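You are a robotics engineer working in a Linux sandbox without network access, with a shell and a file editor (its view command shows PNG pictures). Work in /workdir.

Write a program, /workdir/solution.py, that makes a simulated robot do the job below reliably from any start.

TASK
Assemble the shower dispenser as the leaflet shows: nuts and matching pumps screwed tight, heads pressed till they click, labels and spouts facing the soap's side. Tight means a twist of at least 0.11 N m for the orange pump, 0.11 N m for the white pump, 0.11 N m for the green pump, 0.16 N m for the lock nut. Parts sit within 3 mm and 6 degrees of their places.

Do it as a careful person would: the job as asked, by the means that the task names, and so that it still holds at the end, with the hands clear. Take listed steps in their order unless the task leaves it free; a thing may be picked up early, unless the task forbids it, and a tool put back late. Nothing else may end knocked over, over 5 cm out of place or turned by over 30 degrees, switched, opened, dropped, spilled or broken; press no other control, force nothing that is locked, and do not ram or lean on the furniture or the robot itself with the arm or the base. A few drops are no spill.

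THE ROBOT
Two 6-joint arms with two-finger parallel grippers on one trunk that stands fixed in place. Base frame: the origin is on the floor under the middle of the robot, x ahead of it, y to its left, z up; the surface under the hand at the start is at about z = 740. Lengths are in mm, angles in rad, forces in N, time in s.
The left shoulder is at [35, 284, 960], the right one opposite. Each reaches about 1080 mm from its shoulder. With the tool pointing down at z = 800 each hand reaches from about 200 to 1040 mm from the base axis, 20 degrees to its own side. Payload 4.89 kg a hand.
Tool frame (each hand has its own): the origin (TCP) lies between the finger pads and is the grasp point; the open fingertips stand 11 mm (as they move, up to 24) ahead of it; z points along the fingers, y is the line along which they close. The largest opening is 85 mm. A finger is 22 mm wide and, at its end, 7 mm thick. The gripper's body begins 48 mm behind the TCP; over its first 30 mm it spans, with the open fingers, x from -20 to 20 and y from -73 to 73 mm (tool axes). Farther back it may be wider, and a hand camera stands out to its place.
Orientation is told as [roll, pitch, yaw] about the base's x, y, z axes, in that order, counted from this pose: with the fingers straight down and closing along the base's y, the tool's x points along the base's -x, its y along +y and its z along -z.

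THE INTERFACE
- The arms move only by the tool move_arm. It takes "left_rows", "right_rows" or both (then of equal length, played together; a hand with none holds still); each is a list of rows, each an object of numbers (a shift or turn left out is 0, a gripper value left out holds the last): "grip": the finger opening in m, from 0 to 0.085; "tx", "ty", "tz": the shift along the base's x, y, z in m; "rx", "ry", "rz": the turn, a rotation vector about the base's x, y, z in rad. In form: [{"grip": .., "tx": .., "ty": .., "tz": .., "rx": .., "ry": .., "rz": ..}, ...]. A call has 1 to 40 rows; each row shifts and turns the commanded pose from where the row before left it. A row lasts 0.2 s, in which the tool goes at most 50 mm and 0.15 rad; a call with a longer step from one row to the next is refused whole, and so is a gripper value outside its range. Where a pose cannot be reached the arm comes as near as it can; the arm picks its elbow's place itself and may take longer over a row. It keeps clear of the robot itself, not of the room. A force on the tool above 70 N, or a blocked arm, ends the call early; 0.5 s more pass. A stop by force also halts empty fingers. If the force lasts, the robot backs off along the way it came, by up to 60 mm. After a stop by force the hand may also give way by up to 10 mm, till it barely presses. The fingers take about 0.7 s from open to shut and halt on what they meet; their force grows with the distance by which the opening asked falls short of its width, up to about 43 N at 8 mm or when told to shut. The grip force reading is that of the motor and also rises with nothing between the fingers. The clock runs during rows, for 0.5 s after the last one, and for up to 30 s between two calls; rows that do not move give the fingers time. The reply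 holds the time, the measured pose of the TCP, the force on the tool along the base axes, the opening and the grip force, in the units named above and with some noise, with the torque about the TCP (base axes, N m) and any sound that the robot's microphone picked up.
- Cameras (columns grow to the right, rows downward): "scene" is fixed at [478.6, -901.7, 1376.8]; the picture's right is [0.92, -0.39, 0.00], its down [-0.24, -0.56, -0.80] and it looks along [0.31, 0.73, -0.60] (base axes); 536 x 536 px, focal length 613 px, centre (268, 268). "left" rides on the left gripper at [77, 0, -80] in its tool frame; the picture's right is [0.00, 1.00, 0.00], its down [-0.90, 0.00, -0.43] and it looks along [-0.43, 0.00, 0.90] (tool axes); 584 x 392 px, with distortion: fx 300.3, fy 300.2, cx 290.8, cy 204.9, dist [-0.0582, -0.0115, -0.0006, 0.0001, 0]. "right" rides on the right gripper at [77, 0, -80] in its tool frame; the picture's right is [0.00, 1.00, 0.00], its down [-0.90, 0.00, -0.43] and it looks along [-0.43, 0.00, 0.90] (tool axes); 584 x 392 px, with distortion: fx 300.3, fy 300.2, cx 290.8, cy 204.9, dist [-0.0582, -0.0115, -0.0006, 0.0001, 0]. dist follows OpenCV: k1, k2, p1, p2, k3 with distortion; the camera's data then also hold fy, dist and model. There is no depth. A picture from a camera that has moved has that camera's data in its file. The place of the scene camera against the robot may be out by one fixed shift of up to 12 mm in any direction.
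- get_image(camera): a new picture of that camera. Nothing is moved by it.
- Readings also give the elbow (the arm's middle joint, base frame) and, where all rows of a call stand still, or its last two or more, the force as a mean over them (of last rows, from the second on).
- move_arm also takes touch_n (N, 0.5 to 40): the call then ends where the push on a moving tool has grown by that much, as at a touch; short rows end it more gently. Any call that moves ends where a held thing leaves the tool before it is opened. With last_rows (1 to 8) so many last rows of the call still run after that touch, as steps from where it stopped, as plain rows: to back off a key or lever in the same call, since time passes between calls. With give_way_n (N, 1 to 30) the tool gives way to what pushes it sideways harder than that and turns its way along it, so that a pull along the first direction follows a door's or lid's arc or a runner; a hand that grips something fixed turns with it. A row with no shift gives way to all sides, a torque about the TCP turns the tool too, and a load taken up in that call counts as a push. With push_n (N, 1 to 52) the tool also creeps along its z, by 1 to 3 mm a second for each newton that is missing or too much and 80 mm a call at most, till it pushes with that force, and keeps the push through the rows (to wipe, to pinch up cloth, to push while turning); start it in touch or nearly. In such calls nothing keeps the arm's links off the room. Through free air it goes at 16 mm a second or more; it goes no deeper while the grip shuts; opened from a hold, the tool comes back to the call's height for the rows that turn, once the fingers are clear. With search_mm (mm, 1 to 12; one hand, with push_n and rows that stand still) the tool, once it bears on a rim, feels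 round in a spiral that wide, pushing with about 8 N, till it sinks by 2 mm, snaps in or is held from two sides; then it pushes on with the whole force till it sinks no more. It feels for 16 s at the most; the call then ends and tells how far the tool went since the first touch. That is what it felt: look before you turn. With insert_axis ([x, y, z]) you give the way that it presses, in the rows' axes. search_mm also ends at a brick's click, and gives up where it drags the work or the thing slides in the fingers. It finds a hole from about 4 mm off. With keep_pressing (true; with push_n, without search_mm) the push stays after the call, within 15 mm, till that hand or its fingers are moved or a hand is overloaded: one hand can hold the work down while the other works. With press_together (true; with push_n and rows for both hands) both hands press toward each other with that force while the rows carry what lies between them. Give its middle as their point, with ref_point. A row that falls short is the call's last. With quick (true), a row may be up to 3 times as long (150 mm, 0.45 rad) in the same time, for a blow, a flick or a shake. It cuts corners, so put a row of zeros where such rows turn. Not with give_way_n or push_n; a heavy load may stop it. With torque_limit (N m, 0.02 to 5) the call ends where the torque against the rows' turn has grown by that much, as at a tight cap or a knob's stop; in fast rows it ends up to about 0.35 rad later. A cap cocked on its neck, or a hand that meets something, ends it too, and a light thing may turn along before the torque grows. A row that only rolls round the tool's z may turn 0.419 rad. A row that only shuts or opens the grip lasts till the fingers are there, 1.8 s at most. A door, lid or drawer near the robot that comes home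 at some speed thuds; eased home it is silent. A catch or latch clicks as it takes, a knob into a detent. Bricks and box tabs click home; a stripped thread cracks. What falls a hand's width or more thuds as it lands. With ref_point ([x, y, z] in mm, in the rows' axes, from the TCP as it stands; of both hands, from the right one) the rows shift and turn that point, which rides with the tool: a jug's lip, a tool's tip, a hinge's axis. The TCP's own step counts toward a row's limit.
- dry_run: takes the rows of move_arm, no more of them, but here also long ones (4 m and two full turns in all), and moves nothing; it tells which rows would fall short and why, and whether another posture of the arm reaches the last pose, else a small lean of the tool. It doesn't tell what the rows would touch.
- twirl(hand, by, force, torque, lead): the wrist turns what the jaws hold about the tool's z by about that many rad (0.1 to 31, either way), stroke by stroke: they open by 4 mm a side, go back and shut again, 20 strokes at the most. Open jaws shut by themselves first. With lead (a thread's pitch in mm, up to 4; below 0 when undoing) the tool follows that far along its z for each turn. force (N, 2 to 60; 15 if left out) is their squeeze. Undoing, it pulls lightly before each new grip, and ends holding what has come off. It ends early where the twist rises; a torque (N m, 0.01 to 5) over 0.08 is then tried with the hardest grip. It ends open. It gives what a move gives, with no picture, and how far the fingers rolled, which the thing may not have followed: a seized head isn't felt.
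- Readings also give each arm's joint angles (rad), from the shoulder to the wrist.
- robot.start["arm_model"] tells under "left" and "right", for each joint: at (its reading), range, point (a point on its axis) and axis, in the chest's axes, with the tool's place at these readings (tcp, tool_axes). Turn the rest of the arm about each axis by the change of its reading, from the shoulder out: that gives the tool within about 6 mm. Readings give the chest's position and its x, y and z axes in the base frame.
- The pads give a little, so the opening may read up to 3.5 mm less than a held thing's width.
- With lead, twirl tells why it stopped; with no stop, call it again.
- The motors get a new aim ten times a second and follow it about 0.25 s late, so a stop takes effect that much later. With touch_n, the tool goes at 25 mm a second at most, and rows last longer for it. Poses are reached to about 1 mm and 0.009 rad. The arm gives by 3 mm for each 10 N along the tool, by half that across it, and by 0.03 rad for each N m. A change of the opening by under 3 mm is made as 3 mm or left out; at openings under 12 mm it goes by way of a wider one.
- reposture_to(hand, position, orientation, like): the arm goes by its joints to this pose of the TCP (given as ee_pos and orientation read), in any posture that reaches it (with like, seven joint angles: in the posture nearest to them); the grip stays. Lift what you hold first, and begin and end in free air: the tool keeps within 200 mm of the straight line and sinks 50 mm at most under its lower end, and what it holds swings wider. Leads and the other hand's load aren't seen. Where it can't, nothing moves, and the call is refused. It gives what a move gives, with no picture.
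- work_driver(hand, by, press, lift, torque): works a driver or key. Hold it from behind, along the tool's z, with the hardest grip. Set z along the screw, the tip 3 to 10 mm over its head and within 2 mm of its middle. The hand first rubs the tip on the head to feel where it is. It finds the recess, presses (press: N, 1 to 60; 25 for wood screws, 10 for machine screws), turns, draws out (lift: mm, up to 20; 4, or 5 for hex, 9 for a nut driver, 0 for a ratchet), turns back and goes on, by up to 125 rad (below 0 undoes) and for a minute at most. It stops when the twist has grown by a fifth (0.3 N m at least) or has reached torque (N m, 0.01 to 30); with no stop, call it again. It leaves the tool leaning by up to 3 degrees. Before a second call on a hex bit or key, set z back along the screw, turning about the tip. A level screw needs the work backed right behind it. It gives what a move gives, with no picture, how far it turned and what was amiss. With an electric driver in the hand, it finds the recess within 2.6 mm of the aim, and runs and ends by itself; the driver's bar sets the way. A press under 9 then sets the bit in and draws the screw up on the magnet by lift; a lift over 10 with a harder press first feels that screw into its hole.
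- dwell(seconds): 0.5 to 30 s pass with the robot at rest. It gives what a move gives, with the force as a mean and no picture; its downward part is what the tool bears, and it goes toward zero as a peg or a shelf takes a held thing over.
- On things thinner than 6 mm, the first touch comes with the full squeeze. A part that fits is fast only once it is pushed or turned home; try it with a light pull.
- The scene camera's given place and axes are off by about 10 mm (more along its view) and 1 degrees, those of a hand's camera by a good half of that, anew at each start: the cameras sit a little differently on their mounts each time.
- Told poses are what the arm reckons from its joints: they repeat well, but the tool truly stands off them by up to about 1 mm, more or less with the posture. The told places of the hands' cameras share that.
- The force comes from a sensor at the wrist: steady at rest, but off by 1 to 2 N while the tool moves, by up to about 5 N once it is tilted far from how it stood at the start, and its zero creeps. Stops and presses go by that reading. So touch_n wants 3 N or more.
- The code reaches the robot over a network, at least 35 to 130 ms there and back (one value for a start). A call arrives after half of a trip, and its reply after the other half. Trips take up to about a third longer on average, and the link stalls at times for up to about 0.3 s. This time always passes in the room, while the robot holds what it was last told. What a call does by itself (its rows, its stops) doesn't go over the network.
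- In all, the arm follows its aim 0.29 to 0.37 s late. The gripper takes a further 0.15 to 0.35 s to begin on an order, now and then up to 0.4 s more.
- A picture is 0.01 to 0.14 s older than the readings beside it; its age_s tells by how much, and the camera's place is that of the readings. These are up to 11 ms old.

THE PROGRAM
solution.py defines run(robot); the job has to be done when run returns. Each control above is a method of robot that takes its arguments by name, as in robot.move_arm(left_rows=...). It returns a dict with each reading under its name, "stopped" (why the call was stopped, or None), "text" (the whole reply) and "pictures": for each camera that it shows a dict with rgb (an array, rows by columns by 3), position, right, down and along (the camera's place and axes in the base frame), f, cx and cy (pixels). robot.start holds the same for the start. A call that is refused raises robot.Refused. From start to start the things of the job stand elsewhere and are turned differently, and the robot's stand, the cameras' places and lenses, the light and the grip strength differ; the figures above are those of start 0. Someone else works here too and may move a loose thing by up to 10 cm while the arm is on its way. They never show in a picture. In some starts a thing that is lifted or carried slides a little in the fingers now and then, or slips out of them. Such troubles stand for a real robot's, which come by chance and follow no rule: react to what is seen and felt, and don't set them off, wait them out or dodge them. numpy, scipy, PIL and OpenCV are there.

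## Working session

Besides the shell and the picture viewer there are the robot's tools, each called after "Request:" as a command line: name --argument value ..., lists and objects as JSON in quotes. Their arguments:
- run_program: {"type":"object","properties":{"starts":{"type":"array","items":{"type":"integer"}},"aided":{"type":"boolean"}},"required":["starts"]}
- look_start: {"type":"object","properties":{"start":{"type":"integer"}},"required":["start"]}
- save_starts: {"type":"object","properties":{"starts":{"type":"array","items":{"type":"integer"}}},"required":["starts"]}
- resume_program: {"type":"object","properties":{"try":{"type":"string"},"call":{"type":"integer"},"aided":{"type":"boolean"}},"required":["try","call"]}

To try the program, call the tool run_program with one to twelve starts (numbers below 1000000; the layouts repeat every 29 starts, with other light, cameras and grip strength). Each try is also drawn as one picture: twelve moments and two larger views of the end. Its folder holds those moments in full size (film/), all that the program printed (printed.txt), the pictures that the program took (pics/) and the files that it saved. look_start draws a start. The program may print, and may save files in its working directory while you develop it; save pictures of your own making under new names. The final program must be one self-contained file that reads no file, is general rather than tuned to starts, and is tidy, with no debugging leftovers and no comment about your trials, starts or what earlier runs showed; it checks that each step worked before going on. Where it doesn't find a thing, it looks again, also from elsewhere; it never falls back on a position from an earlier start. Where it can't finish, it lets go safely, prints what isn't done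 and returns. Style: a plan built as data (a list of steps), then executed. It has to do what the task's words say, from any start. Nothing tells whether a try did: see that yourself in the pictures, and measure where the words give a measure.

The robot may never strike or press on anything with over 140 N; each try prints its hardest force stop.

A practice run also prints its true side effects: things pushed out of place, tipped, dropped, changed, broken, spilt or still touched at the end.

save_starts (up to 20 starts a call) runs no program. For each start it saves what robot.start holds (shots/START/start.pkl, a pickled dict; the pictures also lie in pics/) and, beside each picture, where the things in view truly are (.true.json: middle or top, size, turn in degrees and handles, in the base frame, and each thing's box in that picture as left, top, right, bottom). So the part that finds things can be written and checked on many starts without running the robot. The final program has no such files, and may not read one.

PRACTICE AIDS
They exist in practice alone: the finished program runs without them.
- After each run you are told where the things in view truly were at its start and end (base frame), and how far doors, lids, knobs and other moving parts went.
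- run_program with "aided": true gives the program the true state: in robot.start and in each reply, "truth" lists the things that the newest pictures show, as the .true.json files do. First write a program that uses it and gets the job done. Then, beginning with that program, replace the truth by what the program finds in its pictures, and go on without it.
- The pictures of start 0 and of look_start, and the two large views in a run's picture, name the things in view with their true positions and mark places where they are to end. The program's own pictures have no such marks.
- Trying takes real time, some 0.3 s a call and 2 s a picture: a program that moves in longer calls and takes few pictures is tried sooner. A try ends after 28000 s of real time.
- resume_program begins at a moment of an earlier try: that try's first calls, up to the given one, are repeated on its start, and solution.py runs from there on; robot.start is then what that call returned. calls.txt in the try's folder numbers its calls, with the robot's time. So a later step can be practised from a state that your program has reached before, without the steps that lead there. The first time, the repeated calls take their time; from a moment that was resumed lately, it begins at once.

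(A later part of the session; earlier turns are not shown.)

Request:
run_program --starts '[203,204,205,206,207,208,209,210,211,212,213,214]'

```text
start 203: the program ran to its end; ended at 1573 s after 447 calls; force stops 0; side effects: none; picture: runs/033_start203/film.png
truly, at the start (base frame, mm): shower rack middle [781.0, -106.0, 803.0], turned -82.0 degrees; shampoo bottle middle [741.0, -596.0, 803.0], turned 176.0 degrees; conditioner bottle middle [841.0, -534.0, 803.0], turned 175.0 degrees; body wash bottle middle [792.0, -391.0, 803.0], turned -164.0 degrees; lock bar middle [662.0, 96.0, 754.0], turned -87.0 degrees; teal soap dish middle [856.0, 133.0, 748.0], turned -107.0 degrees; pink soap middle [766.0, 180.0, 751.0], turned -94.0 degrees; orange pump middle [790.0, -467.0, 754.0], turned 179.0 degrees; pump head middle [776.0, 275.0, 750.0], turned 79.0 degrees; white pump middle [889.0, -370.0, 754.0], turned -144.0 degrees; pump head middle [957.0, 153.0, 750.0], turned -133.0 degrees; green pump middle [639.0, -104.0, 754.0], turned 138.0 degrees; pump head middle [960.0, -83.0, 750.0], turned -150.0 degrees; lock nut middle [641.0, -273.0, 747.0], turned 53.0 degrees; lock nut middle [608.0, 12.0, 747.0], turned 89.0 degrees; pump holder middle [711.0, -403.0, 777.0], turned -90.0 degrees
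truly, at the end (base frame, mm): shower rack middle [781.0, -106.0, 803.0], turned -83.0 degrees; shampoo bottle middle [803.0, -30.0, 809.0], turned -82.0 degrees; conditioner bottle middle [812.0, -101.0, 809.0], turned -83.0 degrees; body wash bottle middle [822.0, -173.0, 809.0], turned -83.0 degrees; lock bar middle [813.0, -102.0, 849.0], turned -83.0 degrees; teal soap dish middle [748.0, -109.0, 754.0], turned -82.0 degrees; pink soap middle [747.0, -109.0, 761.0], turned -83.0 degrees; orange pump middle [803.0, -30.0, 844.0], turned -127.0 degrees; pump head middle [794.0, -31.0, 894.0], turned -83.0 degrees; white pump middle [812.0, -101.0, 844.0], turned -100.0 degrees; pump head middle [803.0, -102.0, 894.0], turned -82.0 degrees; green pump middle [822.0, -173.0, 844.0], turned 144.0 degrees; pump head middle [813.0, -174.0, 894.0], turned -82.0 degrees; lock nut middle [796.0, 24.0, 858.0], turned 70.0 degrees; lock nut middle [828.0, -226.0, 858.0], turned 48.0 degrees
calls 447, real 2059s, cpu 62s

start 204: the program ran to its end; ended at 1803 s after 544 calls; force stops 0; side effects: none; picture: runs/033_start204/film.png
truly, at the start (base frame, mm): shower rack middle [763.0, -115.0, 803.0], turned -90.0 degrees; shampoo bottle middle [862.0, -357.0, 803.0], turned 35.0 degrees; conditioner bottle middle [919.0, -225.0, 803.0], turned -27.0 degrees; body wash bottle middle [761.0, -556.0, 803.0], turned 69.0 degrees; lock bar middle [645.0, 75.0, 754.0], turned -93.0 degrees; teal soap dish middle [805.0, 235.0, 748.0], turned -142.0 degrees; pink soap middle [904.0, -115.0, 751.0], turned 70.0 degrees; orange pump middle [750.0, -426.0, 754.0], turned 178.0 degrees; pump head middle [724.0, 139.0, 750.0], turned 21.0 degrees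; white pump middle [672.0, -142.0, 754.0], turned 23.0 degrees; pump head middle [887.0, -5.0, 750.0], turned 147.0 degrees; green pump middle [882.0, -529.0, 754.0], turned 38.0 degrees; pump head middle [900.0, 161.0, 750.0], turned -63.0 degrees; lock nut middle [835.0, 103.0, 747.0], turned -55.0 degrees; lock nut middle [628.0, -103.0, 747.0], turned 31.0 degrees; bar rest middle [645.0, 75.0, 746.0], turned -93.0 degrees
truly, at the end (base frame, mm): shower rack middle [762.0, -115.0, 803.0], turned -90.0 degrees; shampoo bottle middle [794.0, -43.0, 809.0], turned -90.0 degrees; conditioner bottle middle [794.0, -115.0, 809.0], turned -89.0 degrees; body wash bottle middle [795.0, -187.0, 809.0], turned -90.0 degrees; lock bar middle [794.0, -116.0, 849.0], turned -90.0 degrees; teal soap dish middle [728.0, -116.0, 754.0], turned -90.0 degrees; pink soap middle [728.0, -115.0, 761.0], turned 90.0 degrees; orange pump middle [794.0, -43.0, 844.0], turned 28.0 degrees; pump head middle [786.0, -115.0, 895.0], turned -91.0 degrees; white pump middle [794.0, -115.0, 844.0], turned 22.0 degrees; pump head middle [786.0, -188.0, 894.0], turned -88.0 degrees; green pump middle [795.0, -187.0, 844.0], turned -135.0 degrees; pump head middle [785.0, -43.0, 894.0], turned -91.0 degrees; lock nut middle [794.0, 11.0, 858.0], turned -98.0 degrees; lock nut middle [795.0, -241.0, 858.0], turned 104.0 degrees
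[138] Mishap: the fingers missed the nut
[391] Mishap: the fingers met something on their way round the head
calls 544, real 2273s, cpu 68s

start 205: the program ran to its end; ended at 1754 s after 521 calls; force stops 0; side effects: none; picture: runs/033_start205/film.png
truly, at the start (base frame, mm): shower rack middle [763.0, -65.0, 803.0], turned -90.0 degrees; shampoo bottle middle [903.0, -489.0, 803.0], turned 83.0 degrees; conditioner bottle middle [709.0, -489.0, 803.0], turned 142.0 degrees; body wash bottle middle [880.0, -396.0, 803.0], turned -101.0 degrees; lock bar middle [642.0, 122.0, 754.0], turned -92.0 degrees; teal soap dish middle [846.0, 222.0, 748.0], turned -173.0 degrees; pink soap middle [905.0, -26.0, 751.0], turned -133.0 degrees; orange pump middle [815.0, -340.0, 754.0], turned -44.0 degrees; pump head middle [900.0, 51.0, 750.0], turned -6.0 degrees; white pump middle [932.0, -223.0, 754.0], turned 55.0 degrees; pump head middle [828.0, 148.0, 750.0], turned 127.0 degrees; green pump middle [853.0, -136.0, 754.0], turned 177.0 degrees; pump head middle [719.0, 213.0, 750.0], turned 6.0 degrees; lock nut middle [662.0, -203.0, 747.0], turned -168.0 degrees; lock nut middle [886.0, -164.0, 747.0], turned 2.0 degrees; bar rest middle [642.0, 122.0, 746.0], turned -92.0 degrees
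truly, at the end (base frame, mm): shower rack middle [762.0, -65.0, 803.0], turned -90.0 degrees; shampoo bottle middle [794.0, 7.0, 809.0], turned -91.0 degrees; conditioner bottle middle [794.0, -65.0, 809.0], turned -90.0 degrees; body wash bottle middle [794.0, -137.0, 809.0], turned -89.0 degrees; lock bar middle [794.0, -64.0, 849.0], turned -90.0 degrees; teal soap dish middle [728.0, -65.0, 754.0], turned -89.0 degrees; pink soap middle [728.0, -66.0, 761.0], turned -90.0 degrees; orange pump middle [794.0, 7.0, 844.0], turned -119.0 degrees; pump head middle [784.0, -137.0, 894.0], turned -90.0 degrees; white pump middle [794.0, -65.0, 844.0], turned -60.0 degrees; pump head middle [785.0, -65.0, 894.0], turned -90.0 degrees; green pump middle [794.0, -137.0, 844.0], turned -74.0 degrees; pump head middle [785.0, 7.0, 894.0], turned -91.0 degrees; lock nut middle [794.0, 61.0, 858.0], turned -161.0 degrees; lock nut middle [794.0, -191.0, 858.0], turned -163.0 degrees
[82] Mishap: the white bottle slipped out of the fingers
calls 521, real 2300s, cpu 89s

start 206: the program ran to its end; ended at 1609 s after 479 calls; force stops 0; side effects: none; picture: runs/033_start206/film.png
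truly, at the start (base frame, mm): shower rack middle [763.0, 35.0, 803.0], turned -90.0 degrees; shampoo bottle middle [793.0, -247.0, 803.0], turned 16.0 degrees; conditioner bottle middle [906.0, -319.0, 803.0], turned -43.0 degrees; body wash bottle middle [693.0, -418.0, 803.0], turned -68.0 degrees; lock bar middle [656.0, 274.0, 754.0], turned -90.0 degrees; teal soap dish middle [845.0, 244.0, 748.0], turned 167.0 degrees; pink soap middle [909.0, 60.0, 751.0], turned -16.0 degrees; orange pump middle [617.0, -334.0, 755.0], turned 72.0 degrees; pump head middle [744.0, 234.0, 750.0], turned -80.0 degrees; white pump middle [663.0, -93.0, 754.0], turned -174.0 degrees; pump head middle [943.0, 249.0, 750.0], turned -160.0 degrees; green pump middle [932.0, -191.0, 754.0], turned -136.0 degrees; pump head middle [849.0, 333.0, 750.0], turned -46.0 degrees; lock nut middle [652.0, 49.0, 747.0], turned 121.0 degrees; lock nut middle [639.0, -5.0, 747.0], turned 85.0 degrees; bar rest middle [656.0, 274.0, 746.0], turned -90.0 degrees
truly, at the end (base frame, mm): shower rack middle [763.0, 35.0, 803.0], turned -90.0 degrees; shampoo bottle middle [795.0, 107.0, 809.0], turned -90.0 degrees; conditioner bottle middle [795.0, 35.0, 809.0], turned -91.0 degrees; body wash bottle middle [794.0, -37.0, 809.0], turned -91.0 degrees; lock bar middle [795.0, 35.0, 849.0], turned -90.0 degrees; teal soap dish middle [729.0, 35.0, 754.0], turned -90.0 degrees; pink soap middle [730.0, 35.0, 761.0], turned 90.0 degrees; orange pump middle [795.0, 107.0, 844.0], turned 122.0 degrees; pump head middle [785.0, -37.0, 894.0], turned -90.0 degrees; white pump middle [795.0, 35.0, 844.0], turned -42.0 degrees; pump head middle [787.0, 35.0, 895.0], turned -89.0 degrees; green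 pump middle [794.0, -37.0, 844.0], turned 51.0 degrees; pump head middle [786.0, 107.0, 894.0], turned -91.0 degrees; lock nut middle [794.0, -91.0, 858.0], turned 71.0 degrees; lock nut middle [795.0, 161.0, 858.0], turned 148.0 degrees
[220] Mishap: the fingers missed the white pump
calls 479, real 2148s, cpu 82s

start 207: the program ran to its end; ended at 1495 s after 437 calls; force stops 0; side effects: none; picture: runs/033_start207/film.png
truly, at the start (base frame, mm): shower rack middle [763.0, -115.0, 803.0], turned -90.0 degrees; shampoo bottle middle [928.0, -386.0, 803.0], turned -61.0 degrees; conditioner bottle middle [861.0, -501.0, 803.0], turned -77.0 degrees; body wash bottle middle [910.0, -244.0, 803.0], turned 6.0 degrees; lock bar middle [651.0, 131.0, 754.0], turned -84.0 degrees; teal soap dish middle [795.0, 151.0, 748.0], turned 82.0 degrees; pink soap middle [646.0, -82.0, 751.0], turned -167.0 degrees; orange pump middle [805.0, -364.0, 754.0], turned 115.0 degrees; pump head middle [879.0, -17.0, 750.0], turned 165.0 degrees; white pump middle [905.0, -314.0, 754.0], turned -135.0 degrees; pump head middle [899.0, 168.0, 750.0], turned -93.0 degrees; green pump middle [753.0, -371.0, 754.0], turned 64.0 degrees; pump head middle [899.0, 40.0, 750.0], turned 71.0 degrees; lock nut middle [876.0, -84.0, 747.0], turned -10.0 degrees; lock nut middle [925.0, -303.0, 747.0], turned -130.0 degrees; pump holder middle [694.0, -394.0, 777.0], turned -80.0 degrees
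truly, at the end (base frame, mm): shower rack middle [763.0, -115.0, 803.0], turned -90.0 degrees; shampoo bottle middle [794.0, -42.0, 809.0], turned -91.0 degrees; conditioner bottle middle [795.0, -114.0, 809.0], turned -92.0 degrees; body wash bottle middle [795.0, -187.0, 809.0], turned -91.0 degrees; lock bar middle [794.0, -114.0, 849.0], turned -90.0 degrees; teal soap dish middle [728.0, -115.0, 754.0], turned 90.0 degrees; pink soap middle [729.0, -115.0, 761.0], turned -90.0 degrees; orange pump middle [794.0, -42.0, 844.0], turned -105.0 degrees; pump head middle [786.0, -114.0, 894.0], turned -91.0 degrees; white pump middle [795.0, -114.0, 844.0], turned 133.0 degrees; pump head middle [785.0, -42.0, 894.0], turned -90.0 degrees; green pump middle [795.0, -187.0, 844.0], turned 10.0 degrees; pump head middle [786.0, -186.0, 894.0], turned -91.0 degrees; lock nut middle [795.0, 11.0, 858.0], turned 136.0 degrees
calls 437, real 1997s, cpu 63s

start 208: the program ran to its end; ended at 1544 s after 435 calls; force stops 0; side effects: none; picture: runs/033_start208/film.png
truly, at the start (base frame, mm): shower rack middle [763.0, -15.0, 803.0], turned -90.0 degrees; shampoo bottle middle [734.0, -425.0, 803.0], turned 79.0 degrees; conditioner bottle middle [903.0, -453.0, 803.0], turned 19.0 degrees; body wash bottle middle [637.0, 20.0, 803.0], turned 15.0 degrees; lock bar middle [670.0, 207.0, 754.0], turned -90.0 degrees; teal soap dish middle [903.0, 262.0, 748.0], turned 131.0 degrees; pink soap middle [926.0, 3.0, 751.0], turned -148.0 degrees; orange pump middle [902.0, -284.0, 754.0], turned -93.0 degrees; pump head middle [818.0, 293.0, 750.0], turned 89.0 degrees; white pump middle [773.0, -358.0, 754.0], turned 133.0 degrees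; pump head middle [902.0, 181.0, 750.0], turned 69.0 degrees; green pump middle [655.0, -79.0, 754.0], turned 129.0 degrees; pump head middle [906.0, 80.0, 750.0], turned 43.0 degrees; lock nut middle [867.0, -167.0, 747.0], turned 82.0 degrees; lock nut middle [635.0, -437.0, 747.0], turned 174.0 degrees; pump holder middle [698.0, -283.0, 777.0], turned -85.0 degrees
truly, at the end (base frame, mm): shower rack middle [763.0, -15.0, 803.0], turned -90.0 degrees; shampoo bottle middle [795.0, 56.0, 809.0], turned -91.0 degrees; conditioner bottle middle [794.0, -15.0, 809.0], turned -91.0 degrees; body wash bottle middle [795.0, -87.0, 809.0], turned -90.0 degrees; lock bar middle [795.0, -16.0, 849.0], turned -90.0 degrees; teal soap dish middle [728.0, -16.0, 754.0], turned 90.0 degrees; pink soap middle [729.0, -16.0, 761.0], turned -90.0 degrees; orange pump middle [795.0, 56.0, 844.0], turned 57.0 degrees; pump head middle [786.0, 56.0, 894.0], turned -90.0 degrees; white pump middle [794.0, -15.0, 844.0], turned -165.0 degrees; pump head middle [786.0, -86.0, 894.0], turned -91.0 degrees; green pump middle [795.0, -87.0, 844.0], turned -91.0 degrees; pump head middle [785.0, -15.0, 894.0], turned -91.0 degrees; lock nut middle [795.0, -141.0, 858.0], turned -34.0 degrees; lock nut middle [795.0, 111.0, 858.0], turned 178.0 degrees
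calls 435, real 2099s, cpu 63s

start 209: the program ran to its end; ended at 1563 s after 434 calls; force stops 0; side effects: none; picture: runs/033_start209/film.png
truly, at the start (base frame, mm): shower rack middle [770.0, 47.0, 803.0], turned -93.0 degrees; shampoo bottle middle [785.0, -167.0, 803.0], turned -51.0 degrees; conditioner bottle middle [894.0, -89.0, 803.0], turned -59.0 degrees; body wash bottle middle [869.0, -250.0, 803.0], turned -99.0 degrees; lock bar middle [666.0, 249.0, 754.0], turned -91.0 degrees; teal soap dish middle [864.0, 366.0, 748.0], turned 66.0 degrees; pink soap middle [907.0, 11.0, 751.0], turned -82.0 degrees; orange pump middle [877.0, -351.0, 754.0], turned -150.0 degrees; pump head middle [890.0, 104.0, 750.0], turned -171.0 degrees; white pump middle [732.0, -364.0, 754.0], turned -12.0 degrees; pump head middle [909.0, 281.0, 750.0], turned -28.0 degrees; green pump middle [624.0, -153.0, 754.0], turned -68.0 degrees; pump head middle [747.0, 329.0, 750.0], turned -23.0 degrees; lock nut middle [649.0, -413.0, 747.0], turned 108.0 degrees; lock nut middle [657.0, 56.0, 747.0], turned -23.0 degrees; bar rest middle [666.0, 249.0, 746.0], turned -91.0 degrees
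truly, at the end (base frame, mm): shower rack middle [770.0, 47.0, 803.0], turned -93.0 degrees; shampoo bottle middle [805.0, 118.0, 809.0], turned -93.0 degrees; conditioner bottle middle [802.0, 45.0, 809.0], turned -92.0 degrees; body wash bottle middle [799.0, -27.0, 809.0], turned -93.0 degrees; lock bar middle [802.0, 45.0, 849.0], turned -93.0 degrees; teal soap dish middle [736.0, 49.0, 754.0], turned 87.0 degrees; pink soap middle [736.0, 49.0, 761.0], turned 87.0 degrees; orange pump middle [805.0, 118.0, 844.0], turned 17.0 degrees; pump head middle [790.0, -26.0, 894.0], turned -93.0 degrees; white pump middle [802.0, 45.0, 844.0], turned 165.0 degrees; pump head middle [793.0, 46.0, 894.0], turned -93.0 degrees; green pump middle [798.0, -27.0, 844.0], turned 32.0 degrees; pump head middle [796.0, 118.0, 894.0], turned -94.0 degrees; lock nut middle [796.0, -80.0, 858.0], turned 109.0 degrees; lock nut middle [808.0, 171.0, 858.0], turned -5.0 degrees
calls 434, real 2101s, cpu 64s

start 210: the program ran to its end; ended at 2071 s after 652 calls; force stops 0; side effects: none; picture: runs/033_start210/film.png
truly, at the start (base frame, mm): shower rack middle [871.0, -113.0, 803.0], turned -91.0 degrees; shampoo bottle middle [1024.0, -241.0, 803.0], turned -26.0 degrees; conditioner bottle middle [834.0, -552.0, 803.0], turned -52.0 degrees; body wash bottle middle [880.0, -367.0, 803.0], turned 67.0 degrees; lock bar middle [753.0, 114.0, 754.0], turned -90.0 degrees; teal soap dish middle [889.0, 142.0, 748.0], turned 22.0 degrees; pink soap middle [1003.0, -78.0, 751.0], turned -141.0 degrees; orange pump middle [713.0, -461.0, 754.0], turned -127.0 degrees; pump head middle [985.0, 22.0, 750.0], turned 4.0 degrees; white pump middle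 [751.0, -200.0, 754.0], turned 180.0 degrees; pump head middle [889.0, 220.0, 750.0], turned 9.0 degrees; green pump middle [975.0, -545.0, 754.0], turned -85.0 degrees; pump head middle [750.0, -72.0, 750.0], turned 68.0 degrees; lock nut middle [759.0, -133.0, 747.0], turned 171.0 degrees; lock nut middle [710.0, -297.0, 747.0], turned 87.0 degrees; pump holder middle [786.0, -377.0, 777.0], turned -92.0 degrees
truly, at the end (base frame, mm): shower rack middle [801.0, -112.0, 803.0], turned -93.0 degrees; shampoo bottle middle [837.0, -41.0, 809.0], turned -92.0 degrees; conditioner bottle middle [833.0, -113.0, 809.0], turned -93.0 degrees; body wash bottle middle [830.0, -186.0, 809.0], turned -93.0 degrees; lock bar middle [834.0, -114.0, 849.0], turned -93.0 degrees; teal soap dish middle [767.0, -110.0, 754.0], turned 86.0 degrees; pink soap middle [768.0, -111.0, 761.0], turned -93.0 degrees; orange pump middle [837.0, -41.0, 844.0], turned -120.0 degrees; pump head middle [821.0, -185.0, 894.0], turned -93.0 degrees; white pump middle [833.0, -113.0, 844.0], turned 66.0 degrees; pump head middle [828.0, -41.0, 894.0], turned -93.0 degrees; green pump middle [830.0, -186.0, 844.0], turned -154.0 degrees; pump head middle [824.0, -113.0, 894.0], turned -93.0 degrees; lock nut middle [840.0, 12.0, 858.0], turned 48.0 degrees; lock nut middle [827.0, -240.0, 858.0], turned 103.0 degrees
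[284] Mishap: the orange pump is not where it was
calls 652, real 2764s, cpu 81s

start 211: the program ran to its end; ended at 1727 s after 521 calls; force stops 0; side effects: none; picture: runs/033_start211/film.png
truly, at the start (base frame, mm): shower rack middle [774.0, -103.0, 803.0], turned -91.0 degrees; shampoo bottle middle [775.0, -449.0, 803.0], turned -30.0 degrees; conditioner bottle middle [767.0, -559.0, 803.0], turned 124.0 degrees; body wash bottle middle [896.0, -423.0, 803.0], turned 35.0 degrees; lock bar middle [643.0, 112.0, 754.0], turned -92.0 degrees; teal soap dish middle [798.0, 167.0, 748.0], turned -75.0 degrees; pink soap middle [895.0, 102.0, 751.0], turned -90.0 degrees; orange pump middle [700.0, -558.0, 754.0], turned 136.0 degrees; pump head middle [943.0, 247.0, 750.0], turned 16.0 degrees; white pump middle [595.0, -510.0, 754.0], turned -179.0 degrees; pump head middle [901.0, -85.0, 750.0], turned 150.0 degrees; green pump middle [852.0, -528.0, 754.0], turned 71.0 degrees; pump head middle [719.0, 240.0, 750.0], turned -162.0 degrees; lock nut middle [899.0, -271.0, 747.0], turned 168.0 degrees; lock nut middle [819.0, -310.0, 747.0], turned -87.0 degrees; pump holder middle [659.0, -419.0, 777.0], turned -83.0 degrees
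truly, at the end (base frame, mm): shower rack middle [774.0, -102.0, 803.0], turned -91.0 degrees; shampoo bottle middle [807.0, -31.0, 809.0], turned -91.0 degrees; conditioner bottle middle [805.0, -103.0, 809.0], turned -90.0 degrees; body wash bottle middle [805.0, -174.0, 809.0], turned -92.0 degrees; lock bar middle [805.0, -103.0, 849.0], turned -91.0 degrees; teal soap dish middle [740.0, -102.0, 754.0], turned -91.0 degrees; pink soap middle [739.0, -102.0, 761.0], turned -91.0 degrees; orange pump middle [807.0, -31.0, 844.0], turned -136.0 degrees; pump head middle [796.0, -174.0, 894.0], turned -92.0 degrees; white pump middle [805.0, -103.0, 844.0], turned 29.0 degrees; pump head middle [796.0, -103.0, 894.0], turned -91.0 degrees; green pump middle [805.0, -174.0, 844.0], turned -152.0 degrees; pump head middle [798.0, -31.0, 894.0], turned -91.0 degrees; lock nut middle [807.0, 23.0, 858.0], turned -179.0 degrees; lock nut middle [804.0, -229.0, 858.0], turned -144.0 degrees; pump holder middle [659.0, -419.0, 777.0], turned -83.0 degrees
[274] Mishap: the white pump is not where it was
calls 521, real 2255s, cpu 83s

start 212: the program ran to its end; ended at 2205 s after 779 calls; force stops 0; side effects: none; picture: runs/033_start212/film.png
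truly, at the start (base frame, mm): shower rack middle [776.0, -3.0, 803.0], turned -90.0 degrees; shampoo bottle middle [882.0, -308.0, 803.0], turned 163.0 degrees; conditioner bottle middle [754.0, -477.0, 803.0], turned -142.0 degrees; body wash bottle middle [933.0, -115.0, 803.0], turned 30.0 degrees; lock bar middle [662.0, 229.0, 754.0], turned -92.0 degrees; teal soap dish middle [799.0, 236.0, 748.0], turned 161.0 degrees; pink soap middle [912.0, 181.0, 751.0], turned -90.0 degrees; orange pump middle [882.0, -410.0, 754.0], turned 54.0 degrees; pump head middle [647.0, 16.0, 750.0], turned -145.0 degrees; white pump middle [737.0, -216.0, 754.0], turned 132.0 degrees; pump head middle [941.0, 64.0, 750.0], turned -16.0 degrees; green pump middle [722.0, -265.0, 754.0], turned -31.0 degrees; pump head middle [850.0, 354.0, 750.0], turned -171.0 degrees; lock nut middle [812.0, -215.0, 747.0], turned 137.0 degrees; lock nut middle [637.0, -66.0, 747.0], turned 63.0 degrees; bar rest middle [662.0, 229.0, 746.0], turned -92.0 degrees
truly, at the end (base frame, mm): shower rack middle [776.0, -2.0, 803.0], turned -90.0 degrees; shampoo bottle middle [808.0, 69.0, 809.0], turned -90.0 degrees; conditioner bottle middle [808.0, -3.0, 809.0], turned -90.0 degrees; body wash bottle middle [808.0, -75.0, 809.0], turned -90.0 degrees; lock bar middle [807.0, -2.0, 849.0], turned -90.0 degrees; teal soap dish middle [742.0, -2.0, 754.0], turned -91.0 degrees; pink soap middle [742.0, -2.0, 761.0], turned -90.0 degrees; orange pump middle [808.0, 69.0, 844.0], turned 5.0 degrees; pump head middle [799.0, 69.0, 894.0], turned -91.0 degrees; white pump middle [808.0, -3.0, 844.0], turned -83.0 degrees; pump head middle [799.0, -75.0, 894.0], turned -91.0 degrees; green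 pump middle [808.0, -75.0, 844.0], turned -3.0 degrees; pump head middle [799.0, -3.0, 894.0], turned -89.0 degrees; lock nut middle [808.0, -129.0, 858.0], turned 154.0 degrees; lock nut middle [808.0, 123.0, 858.0], turned 84.0 degrees
[61] Mishap: the orange bottle slipped out of the fingers
[203] Mishap: the fingers missed the green bottle
[353] Mishap: the nut slipped out of the fingers
[704] Mishap: the soap slipped out of the fingers
calls 779, real 2759s, cpu 101s

start 213: the program ran to its end; ended at 1519 s after 436 calls; force stops 0; side effects: none; picture: runs/033_start213/film.png
truly, at the start (base frame, mm): shower rack middle [763.0, -15.0, 803.0], turned -90.0 degrees; shampoo bottle middle [902.0, -198.0, 803.0], turned 88.0 degrees; conditioner bottle middle [903.0, -298.0, 803.0], turned -7.0 degrees; body wash bottle middle [824.0, -227.0, 803.0], turned 158.0 degrees; lock bar middle [650.0, 219.0, 754.0], turned -87.0 degrees; teal soap dish middle [911.0, 244.0, 748.0], turned -62.0 degrees; pink soap middle [815.0, 198.0, 751.0], turned -78.0 degrees; orange pump middle [589.0, -165.0, 754.0], turned 147.0 degrees; pump head middle [809.0, 306.0, 750.0], turned -42.0 degrees; white pump middle [641.0, 6.0, 754.0], turned 7.0 degrees; pump head middle [892.0, -28.0, 750.0], turned -111.0 degrees; green pump middle [770.0, -457.0, 754.0], turned -75.0 degrees; pump head middle [927.0, 32.0, 750.0], turned -50.0 degrees; lock nut middle [944.0, -102.0, 747.0], turned 119.0 degrees; lock nut middle [647.0, -72.0, 747.0], turned -102.0 degrees; bar rest middle [650.0, 219.0, 746.0], turned -87.0 degrees
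truly, at the end (base frame, mm): shower rack middle [762.0, -15.0, 803.0], turned -90.0 degrees; shampoo bottle middle [794.0, 56.0, 809.0], turned -91.0 degrees; conditioner bottle middle [794.0, -15.0, 809.0], turned -91.0 degrees; body wash bottle middle [795.0, -87.0, 809.0], turned -90.0 degrees; lock bar middle [794.0, -15.0, 849.0], turned -90.0 degrees; teal soap dish middle [728.0, -15.0, 754.0], turned -90.0 degrees; pink soap middle [729.0, -16.0, 761.0], turned 90.0 degrees; orange pump middle [794.0, 56.0, 844.0], turned 134.0 degrees; pump head middle [785.0, 56.0, 894.0], turned -90.0 degrees; white pump middle [794.0, -15.0, 844.0], turned -58.0 degrees; pump head middle [785.0, -15.0, 894.0], turned -92.0 degrees; green pump middle [795.0, -87.0, 844.0], turned 180.0 degrees; pump head middle [786.0, -87.0, 894.0], turned -90.0 degrees; lock nut middle [795.0, -141.0, 858.0], turned 71.0 degrees; lock nut middle [794.0, 111.0, 858.0], turned -98.0 degrees
calls 436, real 2076s, cpu 62s

start 214: the program ran to its end; ended at 1674 s after 474 calls; force stops 0; side effects: none; picture: runs/033_start214/film.png
truly, at the start (base frame, mm): shower rack middle [767.0, -64.0, 803.0], turned -91.0 degrees; shampoo bottle middle [908.0, -179.0, 803.0], turned 135.0 degrees; conditioner bottle middle [732.0, -508.0, 803.0], turned -22.0 degrees; body wash bottle middle [854.0, -489.0, 803.0], turned -113.0 degrees; lock bar middle [659.0, 151.0, 754.0], turned -88.0 degrees; teal soap dish middle [888.0, 254.0, 748.0], turned 31.0 degrees; pink soap middle [836.0, 158.0, 751.0], turned 9.0 degrees; orange pump middle [633.0, -306.0, 755.0], turned -155.0 degrees; pump head middle [921.0, 95.0, 750.0], turned 73.0 degrees; white pump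 middle [900.0, -324.0, 754.0], turned 175.0 degrees; pump head middle [915.0, -43.0, 750.0], turned -31.0 degrees; green pump middle [648.0, -385.0, 754.0], turned -155.0 degrees; pump head middle [745.0, 252.0, 750.0], turned -53.0 degrees; lock nut middle [733.0, 153.0, 747.0], turned 175.0 degrees; lock nut middle [652.0, -505.0, 747.0], turned 150.0 degrees; bar rest middle [659.0, 151.0, 746.0], turned -88.0 degrees
truly, at the end (base frame, mm): shower rack middle [766.0, -64.0, 803.0], turned -91.0 degrees; shampoo bottle middle [799.0, 8.0, 809.0], turned -90.0 degrees; conditioner bottle middle [799.0, -64.0, 809.0], turned -92.0 degrees; body wash bottle middle [797.0, -136.0, 809.0], turned -90.0 degrees; lock bar middle [798.0, -65.0, 849.0], turned -91.0 degrees; teal soap dish middle [732.0, -63.0, 754.0], turned 89.0 degrees; pink soap middle [733.0, -64.0, 761.0], turned 89.0 degrees; orange pump middle [799.0, 8.0, 844.0], turned 28.0 degrees; pump head middle [790.0, -64.0, 894.0], turned -92.0 degrees; white pump middle [799.0, -64.0, 844.0], turned 170.0 degrees; pump head middle [788.0, -136.0, 894.0], turned -91.0 degrees; green pump middle [797.0, -136.0, 844.0], turned -150.0 degrees; pump head middle [790.0, 8.0, 894.0], turned -91.0 degrees; lock nut middle [796.0, -190.0, 858.0], turned 161.0 degrees
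calls 474, real 2176s, cpu 66s
```

```bash
cd /workdir; for d in runs/033_*; do echo "$d snaps $(grep -c "^\[.*push .*snap" $d/log.txt) torque $(grep "twirl " $d/log.txt | grep -c torque.*stopped.*torque) mishaps $(grep -c Mishap $d/log.txt) $(grep -c 'Giving' $d/log.txt)"; done; ls runs/033_start204 | grep -v pkl; cat runs/033_start204/printed.txt | head -30; grep -n "push\|inspect head" runs/033_start204/log.txt | grep -v move_arm | cut -c1-200
```

```text
runs/033_start203 snaps 3 torque 5 mishaps 0 0
runs/033_start204 snaps 3 torque 5 mishaps 2 0
runs/033_start205 snaps 3 torque 5 mishaps 1 0
runs/033_start206 snaps 3 torque 5 mishaps 1 0
runs/033_start207 snaps 3 torque 5 mishaps 0 0
runs/033_start208 snaps 3 torque 5 mishaps 0 0
runs/033_start209 snaps 3 torque 5 mishaps 0 0
runs/033_start210 snaps 3 torque 5 mishaps 1 0
runs/033_start211 snaps 3 torque 5 mishaps 1 0
runs/033_start212 snaps 3 torque 5 mishaps 4 0
runs/033_start213 snaps 3 torque 5 mishaps 0 0
runs/033_start214 snaps 3 torque 5 mishaps 0 0
calls.txt
film
film.png
log.txt
pics
printed.txt
solution.py
[138] Mishap: the fingers missed the nut
[391] Mishap: the fingers met something on their way round the head
calls 544, real 2273s, cpu 68s
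234:[352 1360s] push 15 [794.8 -43.2 919.1] 1.4 [-0.8  2.9 15.3] None
235:[353 1362s] push 25 [795.3 -43.6 917.8] 2.8 [-2.3  3.6 22.9] None
237:[354 1363s] push 35 [795.2 -43.5 910.4] 10.0 [-2.4  3.2 28.4] snap
239:[359 1370s] inspect head 2 [ 0.09 -0.04  0.  ] [ 0.    0.   -0.02] 0.9
251:[377 1414s] push 15 [ 795.2 -115.3  920.1] 1.2 [-1.8 -0.9 14.1] None
252:[378 1416s] push 25 [ 795.6 -115.3  918.6] 2.7 [-4.9 -2.1 24.4] None
254:[379 1418s] push 35 [ 796.2 -115.1  912.8] 8.5 [-2.1 -0.7 26.3] snap
256:[384 1426s] inspect head 2 [0.31 1.83 0.  ] [0.   0.   0.01] 0.73
283:[476 1641s] push 15 [ 795.2 -186.8  919.5] 0.9 [-2.3 -0.5 14.2] None
284:[477 1642s] push 25 [ 795.5 -186.8  918. ] 2.5 [-3.4 -0.6 23.4] None
286:[478 1644s] push 35 [ 795.6 -186.8  912.7] 7.7 [-2.3 -0.8 29.7] snap
288:[483 1651s] inspect head 2 [-0.05  1.41  0.  ] [0.   0.   0.01] 0.87
```

View /workdir/runs/033_start207/film.png

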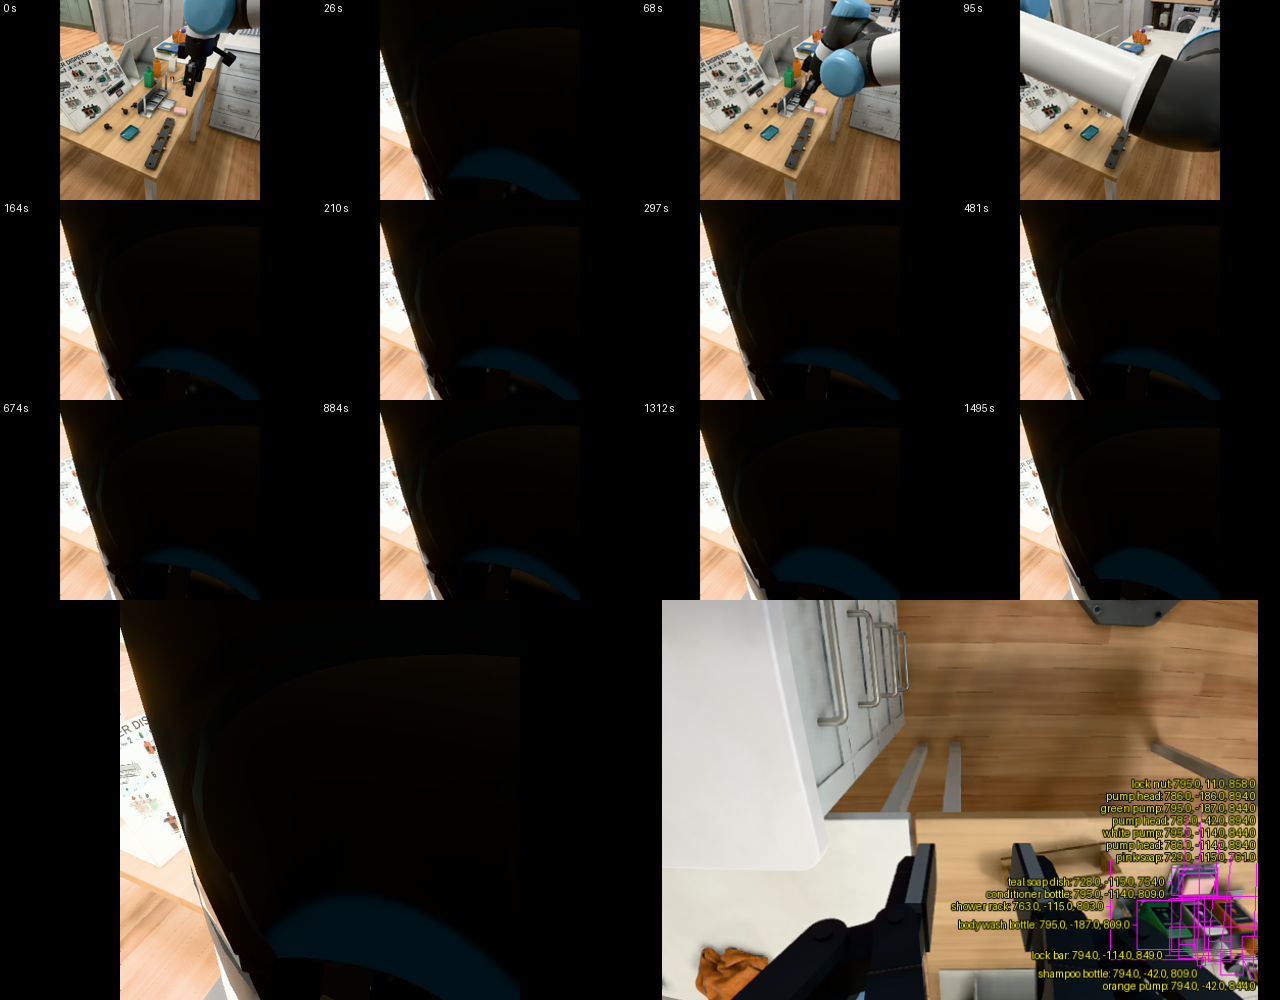

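```bash
cd /workdir; export OMP_NUM_THREADS=1; cat dev/show.py | head -30; grep "inspect\|twirl" runs/033_start207/log.txt | cut -c1-220 | head -40; grep "inspect nut\|inspect soap" runs/033_start214/log.txt
```

```text
exec(open('/workdir/dev/offline.py').read())
run=R(sys.argv[1]);ims=[];k=float(os.environ.get('K',1.6))
for n in sys.argv[2:]:
    raw=n.endswith('r');v=lv(run,n.rstrip('r'))
    im=cv2.resize(v.rgb[::-1,::-1,::-1],None,fx=k,fy=k,interpolation=cv2.INTER_CUBIC) if raw or not v.items else overlay(v,v.items,k,crop=False)
    im=np.ascontiguousarray(im);cv2.putText(im,n,(5,20),0,0.7,(0,0,255),2);ims.append(im)
sheet(ims)
[71 172s] inspect orange bottle 2 [ 0.8  -0.01  0.  ] [ 0.  0. -0.] 0.93
[91 214s] inspect white bottle 2 [0.97 0.28 0.  ] [ 0.  0. -0.] 0.93
[109 252s] inspect green bottle 2 [0.39 0.69 0.  ] [0. 0. 0.] 0.96
[129 288s] inspect bar 2 [-0.57 -0.69  0.  ] [0.   0.   0.01] 0.92
[145 385s] twirl {'hand': 'right', 'by': 31.0, 'force': 15, 'torque': 0.22, 'lead': 1.0} -> [794.6, 11.5, 880.6] [-0.002, -0.014, -2.286] 36.1 {'fingers rolled': 18.151, 'strokes': 7}
[145 385s] twirled 2.94
[146 446s] twirl {'hand': 'right', 'by': 20.4768573127743, 'force': 15, 'torque': 0.22, 'lead': 1.0} -> [795.0, 11.7, 878.5] [-0.017, -0.018, -2.281] 36.1 {'fingers rolled': 15.708, 'strokes': 6}
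[146 446s] twirled 0.84
[147 481s] twirl {'hand': 'right', 'by': 7.282168167697024, 'force': 15, 'torque': 0.22, 'lead': 1.0} -> [795.2, 12.1, 877.2] [0.007, 0.019, 0.767] 36.5 {'fingers rolled': 4.119, 'strokes': 4, 'stopped': 'the twist at th
[147 481s] twirled -0.46
[152 488s] inspect nut 2 [ 0.03 -0.16  0.  ] [0. 0. 0.] 0.99
[184 614s] twirl {'hand': 'right', 'by': 31.0, 'force': 15, 'torque': 0.22, 'lead': 1.0} -> [794.3, -240.6, 881.1] [-0.003, 0.012, -2.62] 35.3 {'fingers rolled': 18.5, 'strokes': 7}
[184 614s] twirled 3.44
[185 674s] twirl {'hand': 'right', 'by': 23.618449966364093, 'force': 15, 'torque': 0.22, 'lead': 1.0} -> [794.2, -240.4, 879.2] [0.01, 0.023, -2.623] 35.3 {'fingers rolled': 15.708, 'strokes': 6}
[185 674s] twirled 1.54
[186 708s] twirl {'hand': 'right', 'by': 11.68039788272302, 'force': 15, 'torque': 0.22, 'lead': 1.0} -> [794.3, -240.8, 878.7] [0.009, -0.021, -0.328] 34.6 {'fingers rolled': 3.578, 'strokes': 4, 'stopped': 'the twist a
[186 708s] twirled 1.04
[191 715s] inspect nut 2 [ 0.63 -0.12  0.  ] [0. 0. 0.] 0.93
[218 835s] twirl {'hand': 'right', 'by': 27.93905638232358, 'force': 15, 'torque': 0.16, 'lead': 3.6} -> [794.3, -42.3, 889.6] [0.0, 0.002, -2.347] 44.1 {'fingers rolled': 18.326, 'strokes': 7}
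[218 835s] twirled 6.26
[219 857s] twirl {'hand': 'right', 'by': 12.92922481517231, 'force': 15, 'torque': 0.16, 'lead': 3.6} -> [794.3, -42.3, 889.8] [0.005, -0.002, 0.251] 44.1 {'fingers rolled': 0.349, 'strokes': 2, 'stopped': 'the twist at 
[219 857s] twirled 6.46
[224 863s] inspect orange pump 2 [ 0.33 -0.29  0.  ] [0. 0. 0.] 0.89
[250 981s] twirl {'hand': 'right', 'by': 27.93905638232358, 'force': 15, 'torque': 0.16, 'lead': 3.6} -> [794.7, -114.6, 890.0] [-0.012, 0.002, -2.363] 44.1 {'fingers rolled': 18.326, 'strokes': 7}
[250 981s] twirled 6.66
[251 1002s] twirl {'hand': 'right', 'by': 13.627356515970003, 'force': 15, 'torque': 0.16, 'lead': 3.6} -> [794.3, -114.4, 889.6] [0.009, 0.002, 0.239] 44.1 {'fingers rolled': 0.349, 'strokes': 2, 'stopped': 'the twist a
[251 1002s] twirled 6.26
[256 1008s] inspect white pump 2 [ 0.6  -0.68  0.  ] [0. 0. 0.] 0.9
[299 1177s] twirl {'hand': 'right', 'by': 19.91054182314963, 'force': 15, 'torque': 0.16, 'lead': 3.6} -> [793.9, -186.7, 886.0] [0.002, -0.007, -2.538] 43.7 {'fingers rolled': 18.5, 'strokes': 7}
[299 1177s] twirled 2.66
[300 1203s] twirl {'hand': 'right', 'by': 6.646039507992685, 'force': 15, 'torque': 0.16, 'lead': 3.6} -> [794.6, -186.7, 884.5] [-0.005, 0.0, -1.525] 43.7 {'fingers rolled': 2.286, 'strokes': 3, 'stopped': 'the twist at
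[300 1203s] twirled 1.16
[305 1211s] inspect green pump 2 [ 0.56 -0.47  0.  ] [0. 0. 0.] 0.87
[328 1255s] inspect head 2 [-0.21 -0.5   0.  ] [ 0.  0. -0.] 0.89
[352 1305s] inspect head 2 [-0.21  0.19  0.  ] [ 0.    0.   -0.02] 0.86
[393 1396s] inspect head 2 [-0.09  0.51  0.  ] [ 0.    0.   -0.02] 0.92
[414 1444s] inspect dish 2 [-0.12 -0.05  0.  ] [ 0.  0. -0.] 0.84
[434 1483s] inspect soap 2 [-0.47  1.05 -0.  ] [0. 0. 0.] 1.0
[151 499s] inspect nut 2 [0.26 0.14 0.  ] [0. 0. 0.] 0.86
[175 702s] inspect nut 2 [-0.08  0.23  0.  ] [0. 0. 0.] 0.83
[471 1663s] inspect soap 2 [ 0.5   0.05 -0.  ] [ 0.  0. -0.] 1.0
```

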